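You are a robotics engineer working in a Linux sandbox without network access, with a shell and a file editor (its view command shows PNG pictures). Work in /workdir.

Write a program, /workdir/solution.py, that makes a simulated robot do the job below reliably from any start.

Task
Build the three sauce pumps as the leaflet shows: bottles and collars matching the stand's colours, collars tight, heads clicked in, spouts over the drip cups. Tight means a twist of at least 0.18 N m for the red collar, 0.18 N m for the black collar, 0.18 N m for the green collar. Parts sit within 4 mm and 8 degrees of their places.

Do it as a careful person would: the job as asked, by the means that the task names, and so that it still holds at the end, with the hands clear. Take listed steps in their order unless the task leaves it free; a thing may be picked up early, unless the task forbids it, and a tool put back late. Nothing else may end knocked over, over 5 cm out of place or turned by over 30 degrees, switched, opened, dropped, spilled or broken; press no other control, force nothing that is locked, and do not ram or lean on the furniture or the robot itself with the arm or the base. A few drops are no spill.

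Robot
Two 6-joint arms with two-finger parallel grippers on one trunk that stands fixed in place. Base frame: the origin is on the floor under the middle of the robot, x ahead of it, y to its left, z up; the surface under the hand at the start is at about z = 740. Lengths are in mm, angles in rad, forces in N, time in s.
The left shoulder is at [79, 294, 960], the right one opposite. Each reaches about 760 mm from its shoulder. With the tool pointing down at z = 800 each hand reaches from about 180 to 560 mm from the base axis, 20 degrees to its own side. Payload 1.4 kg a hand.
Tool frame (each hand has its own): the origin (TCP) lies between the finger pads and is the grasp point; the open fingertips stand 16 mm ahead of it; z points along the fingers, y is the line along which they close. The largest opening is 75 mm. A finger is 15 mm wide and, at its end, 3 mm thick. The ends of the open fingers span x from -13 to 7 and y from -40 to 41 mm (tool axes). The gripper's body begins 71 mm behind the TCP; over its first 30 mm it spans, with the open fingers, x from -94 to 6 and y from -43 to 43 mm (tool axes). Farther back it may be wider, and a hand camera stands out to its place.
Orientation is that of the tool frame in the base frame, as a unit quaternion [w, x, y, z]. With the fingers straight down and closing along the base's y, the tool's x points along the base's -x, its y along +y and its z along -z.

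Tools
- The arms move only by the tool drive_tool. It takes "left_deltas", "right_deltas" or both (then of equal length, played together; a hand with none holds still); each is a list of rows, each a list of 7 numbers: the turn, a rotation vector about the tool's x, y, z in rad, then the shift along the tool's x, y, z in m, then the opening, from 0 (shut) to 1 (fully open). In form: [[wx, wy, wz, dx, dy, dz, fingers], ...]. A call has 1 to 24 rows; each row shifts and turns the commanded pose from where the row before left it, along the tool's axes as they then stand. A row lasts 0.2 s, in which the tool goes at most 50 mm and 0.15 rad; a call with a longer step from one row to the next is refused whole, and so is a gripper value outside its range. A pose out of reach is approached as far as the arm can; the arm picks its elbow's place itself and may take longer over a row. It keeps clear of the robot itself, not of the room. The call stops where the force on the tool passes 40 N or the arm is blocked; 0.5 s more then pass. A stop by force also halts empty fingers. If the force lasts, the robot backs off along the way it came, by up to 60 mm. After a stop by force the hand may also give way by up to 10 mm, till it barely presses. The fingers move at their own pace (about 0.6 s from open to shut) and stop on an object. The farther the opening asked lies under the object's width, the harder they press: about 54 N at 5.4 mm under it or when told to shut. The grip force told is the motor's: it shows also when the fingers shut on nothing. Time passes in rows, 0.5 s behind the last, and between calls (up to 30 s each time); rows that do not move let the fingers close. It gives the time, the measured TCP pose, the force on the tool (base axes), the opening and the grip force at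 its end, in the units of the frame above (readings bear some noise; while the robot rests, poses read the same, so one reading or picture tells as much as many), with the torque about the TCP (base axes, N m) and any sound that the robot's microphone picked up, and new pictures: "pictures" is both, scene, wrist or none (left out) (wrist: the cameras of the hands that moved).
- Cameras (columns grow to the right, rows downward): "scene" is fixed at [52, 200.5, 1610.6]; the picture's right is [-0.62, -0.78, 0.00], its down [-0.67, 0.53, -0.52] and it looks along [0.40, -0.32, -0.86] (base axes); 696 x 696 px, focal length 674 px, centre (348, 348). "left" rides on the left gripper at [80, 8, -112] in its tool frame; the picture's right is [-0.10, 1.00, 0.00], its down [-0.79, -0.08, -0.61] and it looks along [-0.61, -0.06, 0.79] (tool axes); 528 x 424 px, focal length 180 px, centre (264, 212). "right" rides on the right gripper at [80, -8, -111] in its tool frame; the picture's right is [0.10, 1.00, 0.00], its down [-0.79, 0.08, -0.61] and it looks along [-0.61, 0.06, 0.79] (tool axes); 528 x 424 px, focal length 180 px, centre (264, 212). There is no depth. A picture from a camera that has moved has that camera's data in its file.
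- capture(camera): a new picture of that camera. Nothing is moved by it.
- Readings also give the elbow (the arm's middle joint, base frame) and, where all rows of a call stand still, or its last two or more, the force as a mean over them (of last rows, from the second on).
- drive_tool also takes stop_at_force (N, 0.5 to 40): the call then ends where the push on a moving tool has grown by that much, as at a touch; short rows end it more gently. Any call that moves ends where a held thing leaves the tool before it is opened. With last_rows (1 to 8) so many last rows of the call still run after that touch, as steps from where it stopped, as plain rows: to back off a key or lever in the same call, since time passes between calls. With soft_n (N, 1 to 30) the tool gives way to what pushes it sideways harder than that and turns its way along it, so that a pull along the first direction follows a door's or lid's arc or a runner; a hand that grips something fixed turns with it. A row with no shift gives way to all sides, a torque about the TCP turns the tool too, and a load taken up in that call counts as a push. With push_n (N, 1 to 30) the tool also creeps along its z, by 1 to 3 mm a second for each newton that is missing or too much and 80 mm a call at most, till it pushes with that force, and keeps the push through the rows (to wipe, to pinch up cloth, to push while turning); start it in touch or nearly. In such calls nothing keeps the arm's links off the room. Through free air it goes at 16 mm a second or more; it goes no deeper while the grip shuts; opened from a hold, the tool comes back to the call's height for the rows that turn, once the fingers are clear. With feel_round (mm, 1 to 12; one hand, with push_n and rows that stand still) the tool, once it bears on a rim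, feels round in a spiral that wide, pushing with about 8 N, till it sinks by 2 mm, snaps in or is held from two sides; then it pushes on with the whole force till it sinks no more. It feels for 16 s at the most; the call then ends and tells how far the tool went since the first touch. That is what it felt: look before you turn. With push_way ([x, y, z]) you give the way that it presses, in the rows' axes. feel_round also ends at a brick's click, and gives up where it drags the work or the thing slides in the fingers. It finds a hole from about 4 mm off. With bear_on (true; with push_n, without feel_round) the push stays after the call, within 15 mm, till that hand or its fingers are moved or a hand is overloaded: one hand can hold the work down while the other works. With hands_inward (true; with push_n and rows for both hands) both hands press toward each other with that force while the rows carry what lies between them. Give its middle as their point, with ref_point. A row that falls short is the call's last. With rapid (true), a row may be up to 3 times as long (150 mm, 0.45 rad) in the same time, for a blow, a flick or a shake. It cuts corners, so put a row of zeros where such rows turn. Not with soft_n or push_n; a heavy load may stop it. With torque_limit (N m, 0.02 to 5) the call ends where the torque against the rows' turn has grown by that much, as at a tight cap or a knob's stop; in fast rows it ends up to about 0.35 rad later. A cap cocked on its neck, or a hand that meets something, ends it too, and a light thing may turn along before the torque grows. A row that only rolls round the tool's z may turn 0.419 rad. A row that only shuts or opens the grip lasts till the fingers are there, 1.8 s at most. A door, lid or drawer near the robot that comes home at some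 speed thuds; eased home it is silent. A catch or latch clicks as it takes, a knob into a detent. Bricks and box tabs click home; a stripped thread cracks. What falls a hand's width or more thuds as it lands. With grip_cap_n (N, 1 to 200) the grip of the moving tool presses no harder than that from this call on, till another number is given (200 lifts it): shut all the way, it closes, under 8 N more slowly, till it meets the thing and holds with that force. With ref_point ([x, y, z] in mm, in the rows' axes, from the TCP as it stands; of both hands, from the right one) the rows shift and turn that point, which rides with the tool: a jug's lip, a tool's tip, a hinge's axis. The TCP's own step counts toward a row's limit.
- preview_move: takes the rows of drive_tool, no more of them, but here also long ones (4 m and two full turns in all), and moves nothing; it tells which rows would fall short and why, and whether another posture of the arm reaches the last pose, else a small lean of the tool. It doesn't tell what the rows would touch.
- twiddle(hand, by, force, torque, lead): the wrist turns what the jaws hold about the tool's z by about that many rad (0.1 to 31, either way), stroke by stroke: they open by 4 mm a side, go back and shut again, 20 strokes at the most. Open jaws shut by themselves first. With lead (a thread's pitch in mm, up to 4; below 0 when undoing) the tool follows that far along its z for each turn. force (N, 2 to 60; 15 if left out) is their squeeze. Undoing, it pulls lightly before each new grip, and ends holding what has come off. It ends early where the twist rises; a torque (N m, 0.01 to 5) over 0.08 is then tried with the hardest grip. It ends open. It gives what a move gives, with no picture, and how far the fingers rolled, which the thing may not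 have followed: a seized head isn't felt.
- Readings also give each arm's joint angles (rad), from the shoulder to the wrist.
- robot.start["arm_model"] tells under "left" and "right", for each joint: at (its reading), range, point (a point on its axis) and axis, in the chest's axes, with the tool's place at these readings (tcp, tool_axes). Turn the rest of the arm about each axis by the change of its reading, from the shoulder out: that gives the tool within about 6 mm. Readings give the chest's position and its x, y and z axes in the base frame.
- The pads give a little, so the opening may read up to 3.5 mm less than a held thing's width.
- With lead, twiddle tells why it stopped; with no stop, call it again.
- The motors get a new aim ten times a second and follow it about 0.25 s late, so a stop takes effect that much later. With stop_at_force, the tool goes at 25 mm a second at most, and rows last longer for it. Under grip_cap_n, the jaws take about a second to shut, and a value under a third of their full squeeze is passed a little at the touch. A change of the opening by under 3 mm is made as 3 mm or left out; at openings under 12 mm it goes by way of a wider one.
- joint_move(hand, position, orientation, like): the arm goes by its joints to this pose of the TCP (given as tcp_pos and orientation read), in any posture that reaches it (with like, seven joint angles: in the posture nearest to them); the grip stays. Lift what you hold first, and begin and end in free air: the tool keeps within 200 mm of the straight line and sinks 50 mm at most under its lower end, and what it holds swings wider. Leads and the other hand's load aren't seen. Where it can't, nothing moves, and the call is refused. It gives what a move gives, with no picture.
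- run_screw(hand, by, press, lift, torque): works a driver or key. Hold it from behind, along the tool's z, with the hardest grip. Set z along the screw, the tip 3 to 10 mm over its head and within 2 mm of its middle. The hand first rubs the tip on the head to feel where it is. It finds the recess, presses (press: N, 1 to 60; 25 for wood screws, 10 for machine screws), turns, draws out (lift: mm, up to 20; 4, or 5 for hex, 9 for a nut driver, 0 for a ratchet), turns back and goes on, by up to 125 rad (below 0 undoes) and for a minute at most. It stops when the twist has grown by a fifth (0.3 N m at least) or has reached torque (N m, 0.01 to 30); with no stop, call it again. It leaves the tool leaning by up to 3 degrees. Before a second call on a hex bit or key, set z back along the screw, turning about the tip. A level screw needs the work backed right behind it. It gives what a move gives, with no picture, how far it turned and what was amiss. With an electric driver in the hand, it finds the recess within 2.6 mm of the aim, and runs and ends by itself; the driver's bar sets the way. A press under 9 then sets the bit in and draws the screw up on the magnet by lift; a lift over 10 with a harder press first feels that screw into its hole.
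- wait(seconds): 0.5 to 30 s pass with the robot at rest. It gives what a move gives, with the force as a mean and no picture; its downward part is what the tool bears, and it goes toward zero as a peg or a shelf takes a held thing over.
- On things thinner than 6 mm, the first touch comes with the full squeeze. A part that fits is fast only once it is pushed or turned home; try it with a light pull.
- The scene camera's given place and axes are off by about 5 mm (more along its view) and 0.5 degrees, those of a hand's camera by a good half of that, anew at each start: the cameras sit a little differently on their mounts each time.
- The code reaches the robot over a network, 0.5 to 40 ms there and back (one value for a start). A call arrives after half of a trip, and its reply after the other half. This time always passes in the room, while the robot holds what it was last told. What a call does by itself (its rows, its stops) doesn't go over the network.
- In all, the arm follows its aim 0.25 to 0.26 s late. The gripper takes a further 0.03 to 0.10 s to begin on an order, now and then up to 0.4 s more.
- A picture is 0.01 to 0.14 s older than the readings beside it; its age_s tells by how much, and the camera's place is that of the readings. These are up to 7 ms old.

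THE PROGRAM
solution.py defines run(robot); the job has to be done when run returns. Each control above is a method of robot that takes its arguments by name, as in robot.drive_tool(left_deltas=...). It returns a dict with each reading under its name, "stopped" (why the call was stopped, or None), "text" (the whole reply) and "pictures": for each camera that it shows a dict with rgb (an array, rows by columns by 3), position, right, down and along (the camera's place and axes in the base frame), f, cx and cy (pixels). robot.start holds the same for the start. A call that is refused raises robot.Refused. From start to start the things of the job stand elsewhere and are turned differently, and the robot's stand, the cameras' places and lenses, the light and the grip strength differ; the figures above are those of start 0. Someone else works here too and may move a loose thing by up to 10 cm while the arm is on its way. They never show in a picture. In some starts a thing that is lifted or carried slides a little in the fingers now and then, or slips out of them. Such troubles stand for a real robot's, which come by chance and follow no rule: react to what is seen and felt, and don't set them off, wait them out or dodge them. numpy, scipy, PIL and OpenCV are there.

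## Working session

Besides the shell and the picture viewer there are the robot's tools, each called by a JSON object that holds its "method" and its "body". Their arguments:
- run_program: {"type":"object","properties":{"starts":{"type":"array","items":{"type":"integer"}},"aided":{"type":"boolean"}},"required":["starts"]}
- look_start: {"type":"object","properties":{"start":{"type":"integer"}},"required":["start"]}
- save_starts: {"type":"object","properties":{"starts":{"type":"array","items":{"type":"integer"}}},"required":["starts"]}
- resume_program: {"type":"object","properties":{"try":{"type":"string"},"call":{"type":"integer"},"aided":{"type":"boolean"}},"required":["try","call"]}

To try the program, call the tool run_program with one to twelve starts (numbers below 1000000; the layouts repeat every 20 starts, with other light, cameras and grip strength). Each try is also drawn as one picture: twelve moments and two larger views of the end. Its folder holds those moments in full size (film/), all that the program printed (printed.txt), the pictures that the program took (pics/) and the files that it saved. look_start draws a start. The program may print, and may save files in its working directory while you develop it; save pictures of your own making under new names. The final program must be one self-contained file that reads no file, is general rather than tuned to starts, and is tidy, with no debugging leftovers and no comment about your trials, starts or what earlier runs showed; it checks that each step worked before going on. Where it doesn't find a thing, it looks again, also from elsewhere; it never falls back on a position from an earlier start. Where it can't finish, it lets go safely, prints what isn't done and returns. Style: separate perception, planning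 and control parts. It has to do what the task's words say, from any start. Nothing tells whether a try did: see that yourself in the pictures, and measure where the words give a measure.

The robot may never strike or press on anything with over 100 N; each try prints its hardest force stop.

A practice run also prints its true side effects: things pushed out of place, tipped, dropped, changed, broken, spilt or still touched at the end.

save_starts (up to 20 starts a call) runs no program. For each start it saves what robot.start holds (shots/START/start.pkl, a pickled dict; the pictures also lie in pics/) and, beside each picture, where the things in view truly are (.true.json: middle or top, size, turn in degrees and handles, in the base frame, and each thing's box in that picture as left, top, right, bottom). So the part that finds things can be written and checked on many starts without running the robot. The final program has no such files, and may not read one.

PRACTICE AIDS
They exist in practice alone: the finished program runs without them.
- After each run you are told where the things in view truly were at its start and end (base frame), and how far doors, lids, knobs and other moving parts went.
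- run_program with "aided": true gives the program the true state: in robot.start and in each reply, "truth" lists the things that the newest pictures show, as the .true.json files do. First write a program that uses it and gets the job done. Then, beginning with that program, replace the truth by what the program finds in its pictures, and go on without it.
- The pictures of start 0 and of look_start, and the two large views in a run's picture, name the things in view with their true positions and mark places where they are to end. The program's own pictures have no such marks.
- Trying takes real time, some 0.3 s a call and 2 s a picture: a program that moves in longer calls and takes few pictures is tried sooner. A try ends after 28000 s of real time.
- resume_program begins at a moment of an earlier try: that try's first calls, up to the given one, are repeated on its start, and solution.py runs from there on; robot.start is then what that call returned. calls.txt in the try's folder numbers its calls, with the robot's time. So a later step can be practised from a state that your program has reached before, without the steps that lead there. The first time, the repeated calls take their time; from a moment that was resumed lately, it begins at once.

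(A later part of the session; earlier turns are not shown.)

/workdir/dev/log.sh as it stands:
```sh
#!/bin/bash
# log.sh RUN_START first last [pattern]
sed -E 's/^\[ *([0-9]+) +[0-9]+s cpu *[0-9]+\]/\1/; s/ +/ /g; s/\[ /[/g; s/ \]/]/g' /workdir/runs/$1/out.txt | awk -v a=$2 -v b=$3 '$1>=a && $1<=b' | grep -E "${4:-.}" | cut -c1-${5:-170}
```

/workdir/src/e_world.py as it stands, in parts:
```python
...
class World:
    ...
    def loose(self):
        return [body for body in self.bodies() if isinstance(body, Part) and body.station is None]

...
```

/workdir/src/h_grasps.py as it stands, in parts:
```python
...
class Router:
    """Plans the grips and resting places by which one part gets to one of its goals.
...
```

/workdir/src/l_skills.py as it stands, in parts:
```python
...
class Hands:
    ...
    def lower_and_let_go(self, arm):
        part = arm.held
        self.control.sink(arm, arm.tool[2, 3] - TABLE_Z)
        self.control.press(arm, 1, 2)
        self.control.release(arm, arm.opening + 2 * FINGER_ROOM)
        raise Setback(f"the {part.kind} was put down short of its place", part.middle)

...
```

```bash
cd /workdir; dev/e <<'E'
sub('h_grasps','''                    cost += 0.4 * np.clip(min(loose[0], 0) - 1 - loose.min(), 0, 6)''','''                    cost += 0.4 * np.clip(min(loose[0], 0) - 1 - loose.min(), 0, 6) + max(8 - firm[3:].min(), 0)''')
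E
for s in 16 8; do dev/log.sh 042_start$s 50 260 'TASK drip|PLAN.* cup|sits\? drip|SETB|ENTERED|DOWN|miss ' 200 | awk '/TASK drip cup green/{p=1} /TASK drip cup (red|black)/{p=0} p' | head -22; done; grep -h "sits? drip" runs/042_*/out.txt | awk '{$1=$1};1' | sed -E 's/^\[ *([0-9]+) [^]]*\]/\1/' | sed -E 's/ +/ /g' | grep -v "tilt 0" | cut -c1-170
```

```text
51 TASK drip cup green place
51 PLAN take drip cup [-132.74 291.77 10.23] 0.31 r(-134,293,22 w45 tilt10) r(-13,-80,29 w45 tilt10)
64 PLAN leave drip cup [-132.9 290.93 52.02] 0.18 r(-12,-80,29 w43 tilt10)
68 miss [-1.17 -0.26 1.4] [-0.11 -0.17]
70 miss [-1.26 -0.1 -0.99] [0.01 -0.15]
72 miss [-1.42 0.15 -2.18] [0.1 -0.17]
74 miss [0.87 0.36 -1.42] [-0.04 -0.18]
75 ENTERED 0.33 of 3.0 from [-0.3 0.9 3.58] | true-est [1.63 0.57 4.83] tilt 3 (est 0) yaw 75.0 age 1
75 DOWN 0.33 of 3.0
81 sits? drip cup [1.13 -0.34 0.] -0.08 67 0.47 free 0.79 [3.66 -7.16 0. 1.53 1.14 0.92] | true-est [-1.13 0.34 2.5] tilt 6 (est 0) yaw 71.0 age 0
85 sits? drip cup [0.07 -0.44 0.] -0.31 81 0.5 free 0.72 [3.93 -5.35 0. 1.7 1.33 1.69] | true-est [-0.07 0.44 2.5] tilt 6 (est 0) yaw 71.0 age 0
85 SETBACK the drip cup does not sit right [-10.17 -79.79 19.13]
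98 TASK drip cup green place
98 PLAN take drip cup [-10.3 -79.77 19.3] 0.43 r(-13,-80,31 w45 tilt16) r(-13,-80,29 w45 tilt10)
111 PLAN leave drip cup [-8.4 -80.08 59.61] 0.16 r(-13,-80,30 w43 tilt10)
113 PLAN leave drip cup [-10.41 -79.05 43.62] 0.19 r(-12,-80,33 w43 tilt5)
117 miss [0.96 -0.44 0.28] [0.16 0.22]
120 ENTERED 6.7 of 3.0 from [0.53 0.92 5.28] | true-est [-1.4 0.45 18.2] tilt 8 (est 0) yaw 72.0 age 3
120 DOWN 6.7 of 3.0
126 sits? drip cup [-1.01 0.64 0.] -0.01 76 0.58 free 0.72 [6.25 12.09 0.02 -3.8 1.27 4.04] | true-est [-0.99 0.36 2.5] tilt 8 (est 0) yaw 72.0 age 0
124 TASK drip cup green place
124 PLAN take drip cup [-165.09 230.03 8.82] 0.63 r(-170,229,19 w45 tilt19) r(-13,-80,29 w45 tilt20)
137 PLAN leave drip cup [-166.2 228.71 53.77] 0.36 r(-12,-79,29 w44 tilt20)
142 miss [0.29 -0.29 -0.43] [0.12 0.05]
143 ENTERED 0.46 of 3.0 from [0.24 0.33 4.57] | true-est [4.2 0.27 4.96] tilt 4 (est 0) yaw 113.0 age 1
143 DOWN 0.46 of 3.0
149 sits? drip cup [0.46 -0.23 0.] -12.01 79 0.35 free 0.64 [-0.1 -7.85 0.01 2.53 -0.12 2.57] | true-est [1.54 -0.77 2.5] tilt 7 (est 0) yaw 113.0 age 0
154 sits? drip cup [0.7 -0.51 0.] -12.11 79 0.33 free 0.65 [-1.14 -7.54 -0.01 2.36 -0.34 2.28] | true-est [1.3 -0.49 2.5] tilt 7 (est 0) yaw 113.0 age 0
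154 SETBACK the drip cup does not sit right [-9.25 -80.66 19.69]
168 TASK drip cup green place
168 PLAN take drip cup [-9.04 -80.56 19.62] 0.46 r(-12,-81,31 w45 tilt18) r(-13,-80,29 w45 tilt10)
181 PLAN leave drip cup [-8.96 -80.05 60.35] 0.23 r(-10,-79,31 w43 tilt10)
185 miss [-0.47 -0.45 -0.06] [-0.02 0.32]
187 ENTERED 3.32 of 3.0 from [0.41 -0.51 4.94] | true-est [-0.45 0.09 10.82] tilt 8 (est 0) yaw 108.0 age 2
187 DOWN 3.32 of 3.0
193 sits? drip cup [-1.09 -0.02 0.] 0.34 83 0.6 free 0.64 [0.23 10.79 -0.01 -2.38 0.04 2.92] | true-est [0.09 0.02 2.5] tilt 8 (est 0) yaw 107.0 age 0
81 sits? drip cup [ 1.13 -0.34 0. ] -0.08 67 0.47 free 0.79 [ 3.66 -7.16 0. 1.53 1.14 0.92] | true-est [-1.13 0.34 2.5 ] tilt 6 (est 0) yaw 71.0 age 0
85 sits? drip cup [ 0.07 -0.44 0. ] -0.31 81 0.5 free 0.72 [ 3.93 -5.35 0. 1.7 1.33 1.69] | true-est [-0.07 0.44 2.5 ] tilt 6 (est 0) yaw 71.0 age 0
126 sits? drip cup [-1.01 0.64 0. ] -0.01 76 0.58 free 0.72 [ 6.25 12.09 0.02 -3.8 1.27 4.04] | true-est [-0.99 0.36 2.5 ] tilt 8 (est 0) yaw 72.0 age 0
1044 sits? drip cup [ 0.28 -0.22 0. ] -0.01 108 0.7 free 0.81 [ 1.69 4.99 -0.01 -1.52 0.53 1.73] | true-est [-0.28 1.22 2.5 ] tilt 7 (est 0) yaw 71.0 age 0
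75 sits? drip cup [-0.01 -0.96 0. ] 120.06 74 0.57 free 0.77 [-10.92 3.6 -0.04 -0.93 -3.67 2.94] | true-est [ 0.01 -1.04 3.5 ] tilt 9 (est 0) yaw -105.0 age 0
80 sits? drip cup [ 0.87 -1.31 0. ] 120.59 92 0.4 free 0.66 [-8.12 0.39 -0.01 -0.61 -2.52 2.58] | true-est [-0.87 -0.69 3.5 ] tilt 9 (est 0) yaw -105.0 age 0
149 sits? drip cup [ 0.46 -0.23 0. ] -12.01 79 0.35 free 0.64 [-0.1 -7.85 0.01 2.53 -0.12 2.57] | true-est [ 1.54 -0.77 2.5 ] tilt 7 (est 0) yaw 113.0 age 0
154 sits? drip cup [ 0.7 -0.51 0. ] -12.11 79 0.33 free 0.65 [-1.14 -7.54 -0.01 2.36 -0.34 2.28] | true-est [ 1.3 -0.49 2.5 ] tilt 7 (est 0) yaw 113.0 age 0
193 sits? drip cup [-1.09 -0.02 0. ] 0.34 83 0.6 free 0.64 [ 0.23 10.79 -0.01 -2.38 0.04 2.92] | true-est [0.09 0.02 2.5 ] tilt 8 (est 0) yaw 107.0 age 0
1160 sits? drip cup [0.55 0.17 0. ] 0.34 131 0.59 free 0.74 [-1.95 6.42 0.01 -1.95 -0.57 1.91] | true-est [-0.55 -0.17 2.5 ] tilt 6 (est 0) yaw 108.0 age 0
```

```bash
cd /workdir; ls; wc -l src/*
```

```text
cache
dev
old
pics
runs
shots
snap
solution.py
src
start0
      0 src/__pycache__
    294 src/a_geometry.py
    322 src/b_models.py
    205 src/c_kinematics.py
    321 src/d_vision.py
    129 src/e_world.py
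    318 src/f_detect.py
    242 src/f_track.py
    240 src/g_paths.py
    488 src/h_grasps.py
    144 src/i_plans.py
    184 src/j_control.py
    129 src/k_looking.py
    347 src/l_skills.py
    199 src/m_job.py
   3562 total
```

```bash
cd /workdir; cat src/l_skills.py
```

```text
from k_looking import *

# ======================================================================================================================
# Control: handling the parts
# ======================================================================================================================

GRIP_FORCE = {"drip cup": 12, "bottle": 45, "tube": 45, "collar": 45, "spring": 25, "head": 45}
TOWING_GRIP, TOWING_STEP = 45, 12.0
TIGHT_TWIST, BEAR_DOWN, CLICK_PUSHES = 0.3, 2.5, (17, 23, 30)


def shows_tight(twists):
    """Whether the last twists, read step by step, lie surely above what the task asks for."""
    return twists[-1] >= 1.5 * TIGHT_TWIST or min(twists[-2:]) >= TIGHT_TWIST


class Hands:
    def __init__(self, lookout):
        self.lookout, self.control, self.world, self.random = lookout, lookout.control, lookout.world, lookout.random
        self.failed_grips = []

    def router(self, part, goals=(), ignoring=(), foreseen=()):
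        return Router(self.world, part, goals, self.random, self.failed_grips, ignoring, foreseen)

    def holder(self, part):
        return next((arm for arm in self.world.arms if arm.held is part), None)

    def _find_again(self, part, fit):
        if fit.count > 10 and fit.support < 0.28:
            self.world.forget(part)
            raise Setback(f"the {part.kind} is not where it was", part.middle)

    def _pinch(self, arm, name, width, force):
        self.control.shut(arm, force)
        P('  shut', arm.opening, width, self.control.reply[arm.name + '_grasp_force'])  #dbg
        if not width - 4.5 < arm.opening < width + 2.5:
            raise Setback(f"the fingers have missed the {name}", arm.tool[:3, 3])

    def take(self, part, hold, earlier):
        """Lifts a part, or leaves it alone if a close look shows that the plan no longer suits it.

        That look is added to the earlier ones, and the more of them there are, the more leeway a plan has.
        """
        arm, control, world = hold.arm, self.control, self.world
        planned = Part(part.kind, hold.part_pose)
        part.pose, grip = planned.pose, inverse(planned.pose) @ hold.tool
        site, closing = apply(inverse(planned.pose), hold.site), hold.closing @ planned.pose[:3, :3]
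        self.failed_grips.append(hold.tool)
        control.set_fingers(arm, hold.opening)
        control.go(arm, arm.readings_for(shift(hold.hand_way) @ hold.tool))
        views = [self.lookout.look_from_above(), self.lookout.look(arm, part)][::-1]
        self._find_again(part, refit_resting(world, part, views + earlier, 4 * DEG, 2.5, may_flip=True))
        P('  truth', tell_truth(part))  #dbg
        before, now = self.router(part).hand_clearance(np.array([hold.tool, part.pose @ grip]), hold.opening)
        P('  room', before, now)  #dbg
        if farthest_shift(planned, part.pose) > 5 + 7 * len(earlier) or now < min(before, 2) - 1 - len(earlier):
            earlier.append(views[0])
            self.failed_grips.pop()
            return
        control.settle(arm, shift(0.85 * hold.hand_way) @ part.pose @ grip, 2.0, 1)
        control.glide(arm, part.pose @ grip, 9)
        refit_resting(world, part, [self.lookout.look(arm, part)])
        P('  at grip', pose_step(arm.tool, part.pose @ grip) * D6, control.force(arm))  #dbg
        if gap_between(arm.tool, part.pose @ grip)[0] > 7 or control.force(arm) @ unit(hold.hand_way) > 18:
            raise Setback(f"the way to the {part.kind} is blocked", part.middle)
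        control.settle(arm, part.pose @ grip, 1.5, 1)
        in_hand = inverse(arm.tool) @ part.pose
        in_hand = turned(in_hand, rot_between(in_hand[:3, :3] @ closing, EY), apply(in_hand, site))
        try:
            self._pinch(arm, part.kind, hold.width, GRIP_FORCE[part.kind.name])
        except Setback:
            world.forget(part)
            raise
        arm.held, arm.site, arm.held_width = part, site, arm.opening
        arm.in_hand = shift(-apply(in_hand, site)[1] * EY) @ in_hand
        seen = refit_held(world, arm, self.lookout.look(arm))
        control.glide(arm, shift(hold.part_way) @ arm.tool)
        view = self.lookout.look(arm)
        if not notice_slip(world, arm, view) and not seen:
            refit_held(world, arm, view)
        self.failed_grips.pop()
        earlier.clear()

    def bring(self, hold):
        """Carries the held part to the upper end of the straight way to a berth; gives False if it slid on the way."""
        arm = hold.arm
        self.control.go(arm, arm.readings_for(shift(hold.part_way) @ hold.tool))
        return not notice_slip(self.world, arm, self.lookout.look(arm))

    def _let_go(self, hold):
        """Opens the hand, draws it back and gives views of what it has left."""
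        arm, part = hold.arm, hold.arm.held
        self.control.press(arm, 1, 2)
        self.control.release(arm, hold.opening)
        self.control.glide(arm, shift(hold.hand_way) @ arm.tool)
        return [self.lookout.look_from_above(), self.lookout.look(arm, part)][::-1]

    def put_down(self, hold):
        arm, part = hold.arm, hold.arm.held
        self.control.settle(arm, shift(hold.part_way) @ hold.tool, 2.0, 1)
        self.control.glide(arm, shift(5 * EZ) @ hold.tool)
        self.control.sink(arm, 11)
        views = self._let_go(hold)
        part.pose = laid_to_rest(part.kind, shift(-part.kind.hover(part.pose) * EZ) @ part.pose)
        self._find_again(part, refit_resting(self.world, part, views, 6 * DEG, 4))

    def carry(self, router):
        """Brings the router's part above one of its goals, by way of other grips if need be; gives the hold there."""
        part, looks = router.part, []
        for _ in range(11):
            arm = self.holder(part)
            cost, holds = router.plan_leaving(arm) if arm else router.plan_taking()
            P('PLAN', 'leave' if arm else 'take', part.kind, part.middle, cost, *map(describe, holds))  #dbg
            if not holds:
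                break
            if not arm:
                self.take(part, holds[0], looks)
            elif self.bring(holds[0]):
                if holds[0].berth in router.goals:
                    return holds[0]
                self.put_down(holds[0])
        raise Setback(f"no way for the {part.kind}")

    def set_aside(self, part, away_from=None):
        self.put_down(self.carry(self.router(part).aim_at_free_places(away_from)))

    def lower_and_let_go(self, arm):
        part = arm.held
        self.control.sink(arm, arm.tool[2, 3] - TABLE_Z)
        self.control.press(arm, 1, 2)
        self.control.release(arm, arm.opening + 2 * FINGER_ROOM)
        raise Setback(f"the {part.kind} was put down short of its place", part.middle)

    def _sight(self, arm, stack, mouth):
        """Finds a pump's parts one by one, from where the held part does not hide them."""
        tool = plan_sighting(self.world, arm, self.lookout.last_view[arm], stack, mouth)
        if tool is not None:
            self.control.glide(arm, tool)
        view = self.lookout.look(arm, *stack)
        steer_by(self.world, arm, view, stack, mouth)
        for part in stack[::-1]:
            refit_seated(self.world, part, [view], (0.1, 0.7))
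        snap(view, [arm.held, *stack], self.world.all_but(None), 'sight', mouth, 60, 5)  #dbg

    def _tip_offset(self, arm, colour):
        """Looks where the held part's tip is from its mouth."""
        part, name = arm.held, arm.held.kind.name
        stack, mouth = self.world.stack(name, colour), self.world.spot(name, colour, FITTINGS[name].mouth)
        view = self.lookout.glance(arm) if stack else self.lookout.look(arm)
        if stack:
            steer_by(self.world, arm, view, stack, mouth)
        snap(view, [part, *stack], self.world.all_but(None), 'aim', mouth, 50, 6)  #dbg
        return apply(part.pose, on_axis(FITTINGS[name].tip)) - mouth, view

    def _aim(self, arm, colour, offset):
        """Steers the held part's tip to an offset from its mouth, by sight; gives the offset that it got to."""
        part, fitting = arm.held, FITTINGS[arm.held.kind.name]
        target = self.world.spot(part.kind.name, colour, fitting.mouth) + offset
        for gain in (1, 1, 0.7, 0.7):
            self.control.glide(arm, blend(arm.tool, tool_over(arm, on_axis(fitting.tip), target), gain))
            miss = self._tip_offset(arm, colour)[0] - offset
            P('  miss', miss, np.degrees(part.pose[:2, 2]))  #dbg
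            if norm(miss[:2]) < 0.25 + 0.35 * fitting.play and angle_between(part.pose[:3, 2], EZ) < 1.5 * DEG:
                break
        return offset + miss

    def insert(self, hold, colour):
        """Puts the held part into its pump: it aims, feels whether the tip goes in, and aims anew if not."""
        arm, part, control, world = hold.arm, hold.arm.held, self.control, self.world
        fitting, stack = FITTINGS[part.kind.name], world.stack(part.kind.name, colour)
        mouth, depth = world.spot(part.kind.name, colour, fitting.mouth), fitting.mouth - fitting.tip - hold.berth.pose[2, 3]

        def entered():
            return fitting.mouth - apply(part.pose, on_axis(fitting.tip))[2]

        if fitting.play < 1:
            self._sight(arm, stack, mouth)
        if fitting.tip:
            control.glide(arm, tool_over(arm, np.zeros(3), mouth + 7 * EZ))
        hunch = Hunch(mouth - apply(tool_over(arm, on_axis(fitting.tip), mouth), arm.mount[:3, 3]), fitting.play)
        for attempt in range(6):
            start = self._aim(arm, colour, hunch.aim() + (3.5 if attempt else 5) * EZ)
            control.sink(arm, 10 - entered())
            P('  ENTERED', entered(), 'of', depth, 'from', start @ axes_from(EZ, hunch.sight), tell_truth(part))  #dbg
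            past_rim = entered() > 6.5
            if past_rim:
                control.sink(arm, depth + 3 - entered())
            if entered() > depth - max(5, depth / 4):
                break
            offset, view = self._tip_offset(arm, colour)
            P('  on rim at', offset @ axes_from(EZ, hunch.sight))  #dbg
            if not notice_slip(world, arm, view):
                hunch.rule_out(start, offset)
                if attempt == 0 and not past_rim and part.kind is not HEAD:
                    hunch.feel_depth(offset)
            control.glide(arm, shift((6 + max(entered(), 0)) * EZ) @ arm.tool)
        else:
            self.failed_grips.append(hold.tool)
            control.glide(arm, shift(20 * EZ) @ arm.tool)
            self.set_aside(part)
            raise Setback(f"the {part.kind} does not go in")
        P('  DOWN', entered(), 'of', depth)  #dbg
        views = self._let_go(hold)
        part.station = colour
        self.confirm(part, views)

    def confirm(self, part, views):
        """Makes sure that a part sits in its pump, by more views if these leave a doubt."""
        if sits_right(self.world, part, views):
            return
        views = self.lookout.look_around(part.middle + 15 * STAR, 2, part.middle[2] + np.array([70, 150]))
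        if not views or not sits_right(self.world, part, views):
            part.station, part.fast = None, False
            raise Setback(f"the {part.kind} does not sit right", part.middle)

    def _close_in(self, part, height, width, angle):
        """Brings open fingers about a seated part, so that they can turn it; gives the stroke."""
        stroke = plan_stroke(self.world, part, apply(part.pose, on_axis(height)), width, angle)
        if stroke is None:
            raise Setback(f"no grip turns the {part.kind}")
        arm, centre = stroke.arm, apply(part.pose, on_axis(height))
        P('STROKE', arm.name, np.degrees([angle, stroke.angle, np.arccos(-stroke.grip[2, 2])]))  #dbg
        self.control.set_fingers(arm, stroke.opening)
        self.control.go(arm, arm.readings_for(shift(centre + stroke.hand_way) @ stroke.grip))
        self._track(arm, part, height, self.lookout.look(arm, part))
        self.control.glide(arm, shift(apply(part.pose, on_axis(height))) @ stroke.grip, 10)
        return stroke

    def _track(self, arm, part, height, view):
        stack = self.world.stack(part.kind.name, part.station)
        steer_by(self.world, arm, view, stack if part.kind is HEAD else [part, *stack], apply(part.pose, on_axis(height)))
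        if part.kind is HEAD:
            part.pose = seat_of(self.world, part, part.station)
            refit_head(self.world, part, [view], 50 * DEG)
        snap(view, [part, *stack], self.world.all_but(None), 'track', part.middle)  #dbg

    def _grip_axis(self, part, height, width, stroke, force):
        self._track(stroke.arm, part, height, self.lookout.glance(stroke.arm))
        self.control.settle(stroke.arm, shift(apply(part.pose, on_axis(height))) @ stroke.grip, 1.5, 1)
        self._pinch(stroke.arm, part.kind, width, force)

    def _draw_back(self, part, stroke):
        self.control.glide(stroke.arm, shift(stroke.hand_way) @ stroke.arm.tool)
        self.confirm(part, [self.lookout.look(stroke.arm, part), self.lookout.look_from_above()])

    def tighten(self, collar):
        """Screws a collar down till the twist, less that of a stroke with open fingers, shows it tight."""
        control, height, width = self.control, COLLAR_HEIGHT / 2 + 1, 2 * COLLAR_RADIUS
        stroke = self._close_in(collar, height, width, -4 * np.pi)
        arm, count = stroke.arm, int(abs(stroke.angle) / (26 * DEG)) + 1
        idle, twists, swung = [], [0.0], abs(stroke.angle)
        for _ in range(count):
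            control.swing(arm, collar.middle, stroke.angle / count)
            idle.append(control.twist(arm))
        for _ in range(int(8 * np.pi / abs(stroke.angle)) + 1):
            control.swing(arm, collar.middle, swung)
            self._grip_axis(collar, height, width, stroke, GRIP_FORCE["collar"])
            swung = 0.0
            while swung < abs(stroke.angle) - 3 * DEG and not shows_tight(twists):
                step = min((10 if collar.pose[2, 3] < NEARLY_TIGHT_LEVEL else 30) * DEG, abs(stroke.angle) - swung)
                lead = THREAD_PITCH * step / (2 * np.pi)
                control.swing(arm, collar.middle, -step, -lead - BEAR_DOWN * (swung == 0))
                collar.pose[2, 3], swung = max(TIGHT_LEVEL, collar.pose[2, 3] - lead), swung + step
                twists.append(control.twist(arm) - np.median(idle))
            P('  twists', np.array(twists[-6:]) * 100, 'idle', np.array(idle) * 100, 'turned', (106 - collar.pose[2, 3]) * 120, 'off', arm.tool[:3, 3] - apply(collar.pose, on_axis(height)), control.force(arm), arm.opening)  #dbg
            collar.fast = shows_tight(twists)
            if collar.fast:
                control.swing(arm, collar.middle, 4 * DEG, BEAR_DOWN)
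            control.release(arm, stroke.opening)
            if collar.fast:
                control.swing(arm, collar.middle, swung)
                return self._draw_back(collar, stroke)
        raise Setback(f"the {collar.kind} does not get tight")

    def click_in(self, head):
        """Turns a head's spout over its cup, as far as one grip allows, and once it is there pushes the head home."""
        control, height, width = self.control, (STEM_HEIGHT + HEAD_HEIGHT) / 2 + 1, 2 * KNOB_RADIUS
        stroke = self._close_in(head, height, width, spout_miss(head))
        arm, swung, (low, high) = stroke.arm, 0.0, sorted((0, stroke.angle))
        self._grip_axis(head, height, width, stroke, GRIP_FORCE["head"])
        self._track(arm, head, height, self.lookout.glance(arm))
        for _ in range(3):
            angle, centre = np.clip(spout_miss(head), low - swung - 0.2, high - swung + 0.2), head.pose[:3, 3]
            P('  spout', np.degrees([spout_miss(head), angle]))  #dbg
            if abs(angle) < 1.5 * DEG:
                break
            control.swing(arm, centre, angle)
            head.pose, swung = turned(head.pose, rot(angle * EZ), centre), swung + angle
            self._track(arm, head, height, self.lookout.look(arm, head))
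        if abs(spout_miss(head)) < 3.5 * DEG:
            self._push_home(arm, head)
        control.release(arm, stroke.opening)
        self._draw_back(head, replace(stroke, hand_way=rot(swung * EZ) @ stroke.hand_way))
        if not is_done(head):
            raise Setback("the head is not clicked in with its spout over the cup")

    def _push_home(self, arm, head):
        for force in CLICK_PUSHES:
            before = arm.tool[2, 3]  #dbg
            self.control.press(arm, force, 8)
            P('  push', force, head.fast, before - arm.tool[2, 3], self.control.force(arm))  #dbg
            if head.fast:
                break
        self.control.press(arm, 1, 8)
        P('  relaxed', before - arm.tool[2, 3], self.control.force(arm))  #dbg

    def tow_board(self, offset, enough=lambda: False):
        """Slides the board by a peg or a socket, till that is at an offset from its first place or it is enough."""
        control, world = self.control, self.world

        def way_left(pin):
            return apply(world.first_place, pin + offset) - pin

        hold = plan_towing(world, way_left(np.array([0, HOLDER_YS[1], 0])))
        if hold is None:
            raise Setback("no grip slides the board")
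        arm = hold.arm
        control.set_fingers(arm, hold.opening)
        control.go(arm, arm.readings_for(shift(hold.hand_way) @ hold.tool))
        for share in (0.4, 0):
            self.lookout.look(arm)
            control.glide(arm, shift(share * hold.hand_way) @ hold.tool, 9)
        self._pinch(arm, "peg or socket", hold.width, TOWING_GRIP)
        course = unit(way_left(hold.site)) @ world.first_place[:3, :3]
        for _ in range(24):
            way, ahead = way_left(hold.site), world.first_place[:3, :3] @ course
            P('  tow', way, control.force(arm))  #dbg
            if way @ ahead < 2 or enough():
                break
            control.glide(arm, shift(0.5 * way - max(0.5 * way @ ahead - TOWING_STEP, 0) * ahead) @ arm.tool, 4)
            self.lookout.look_from_above()
        control.rest(arm, 10, soft_n=2)
        P('  eased', control.force(arm))  #dbg
        control.release(arm, hold.opening)
        control.glide(arm, shift(hold.hand_way) @ arm.tool)
        self.lookout.look_from_above()
        self.lookout.look(arm)
        P('  towed', pose_step(np.eye(4), world.first_place) * D6)  #dbg

    def come_free(self):
        """After a setback: opens an empty hand a little, and takes each hand up and away from what it may touch."""
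        for arm in self.world.arms:
            if not arm.held and self.control.fingers[arm] == 0:
                self.control.release(arm, arm.opening + 10)
            path = work_free(Space.of(self.world, arm), arm.q, 25)
            if len(path) > 1:
                self.control.follow(arm, path, CREEP_PACE)
```

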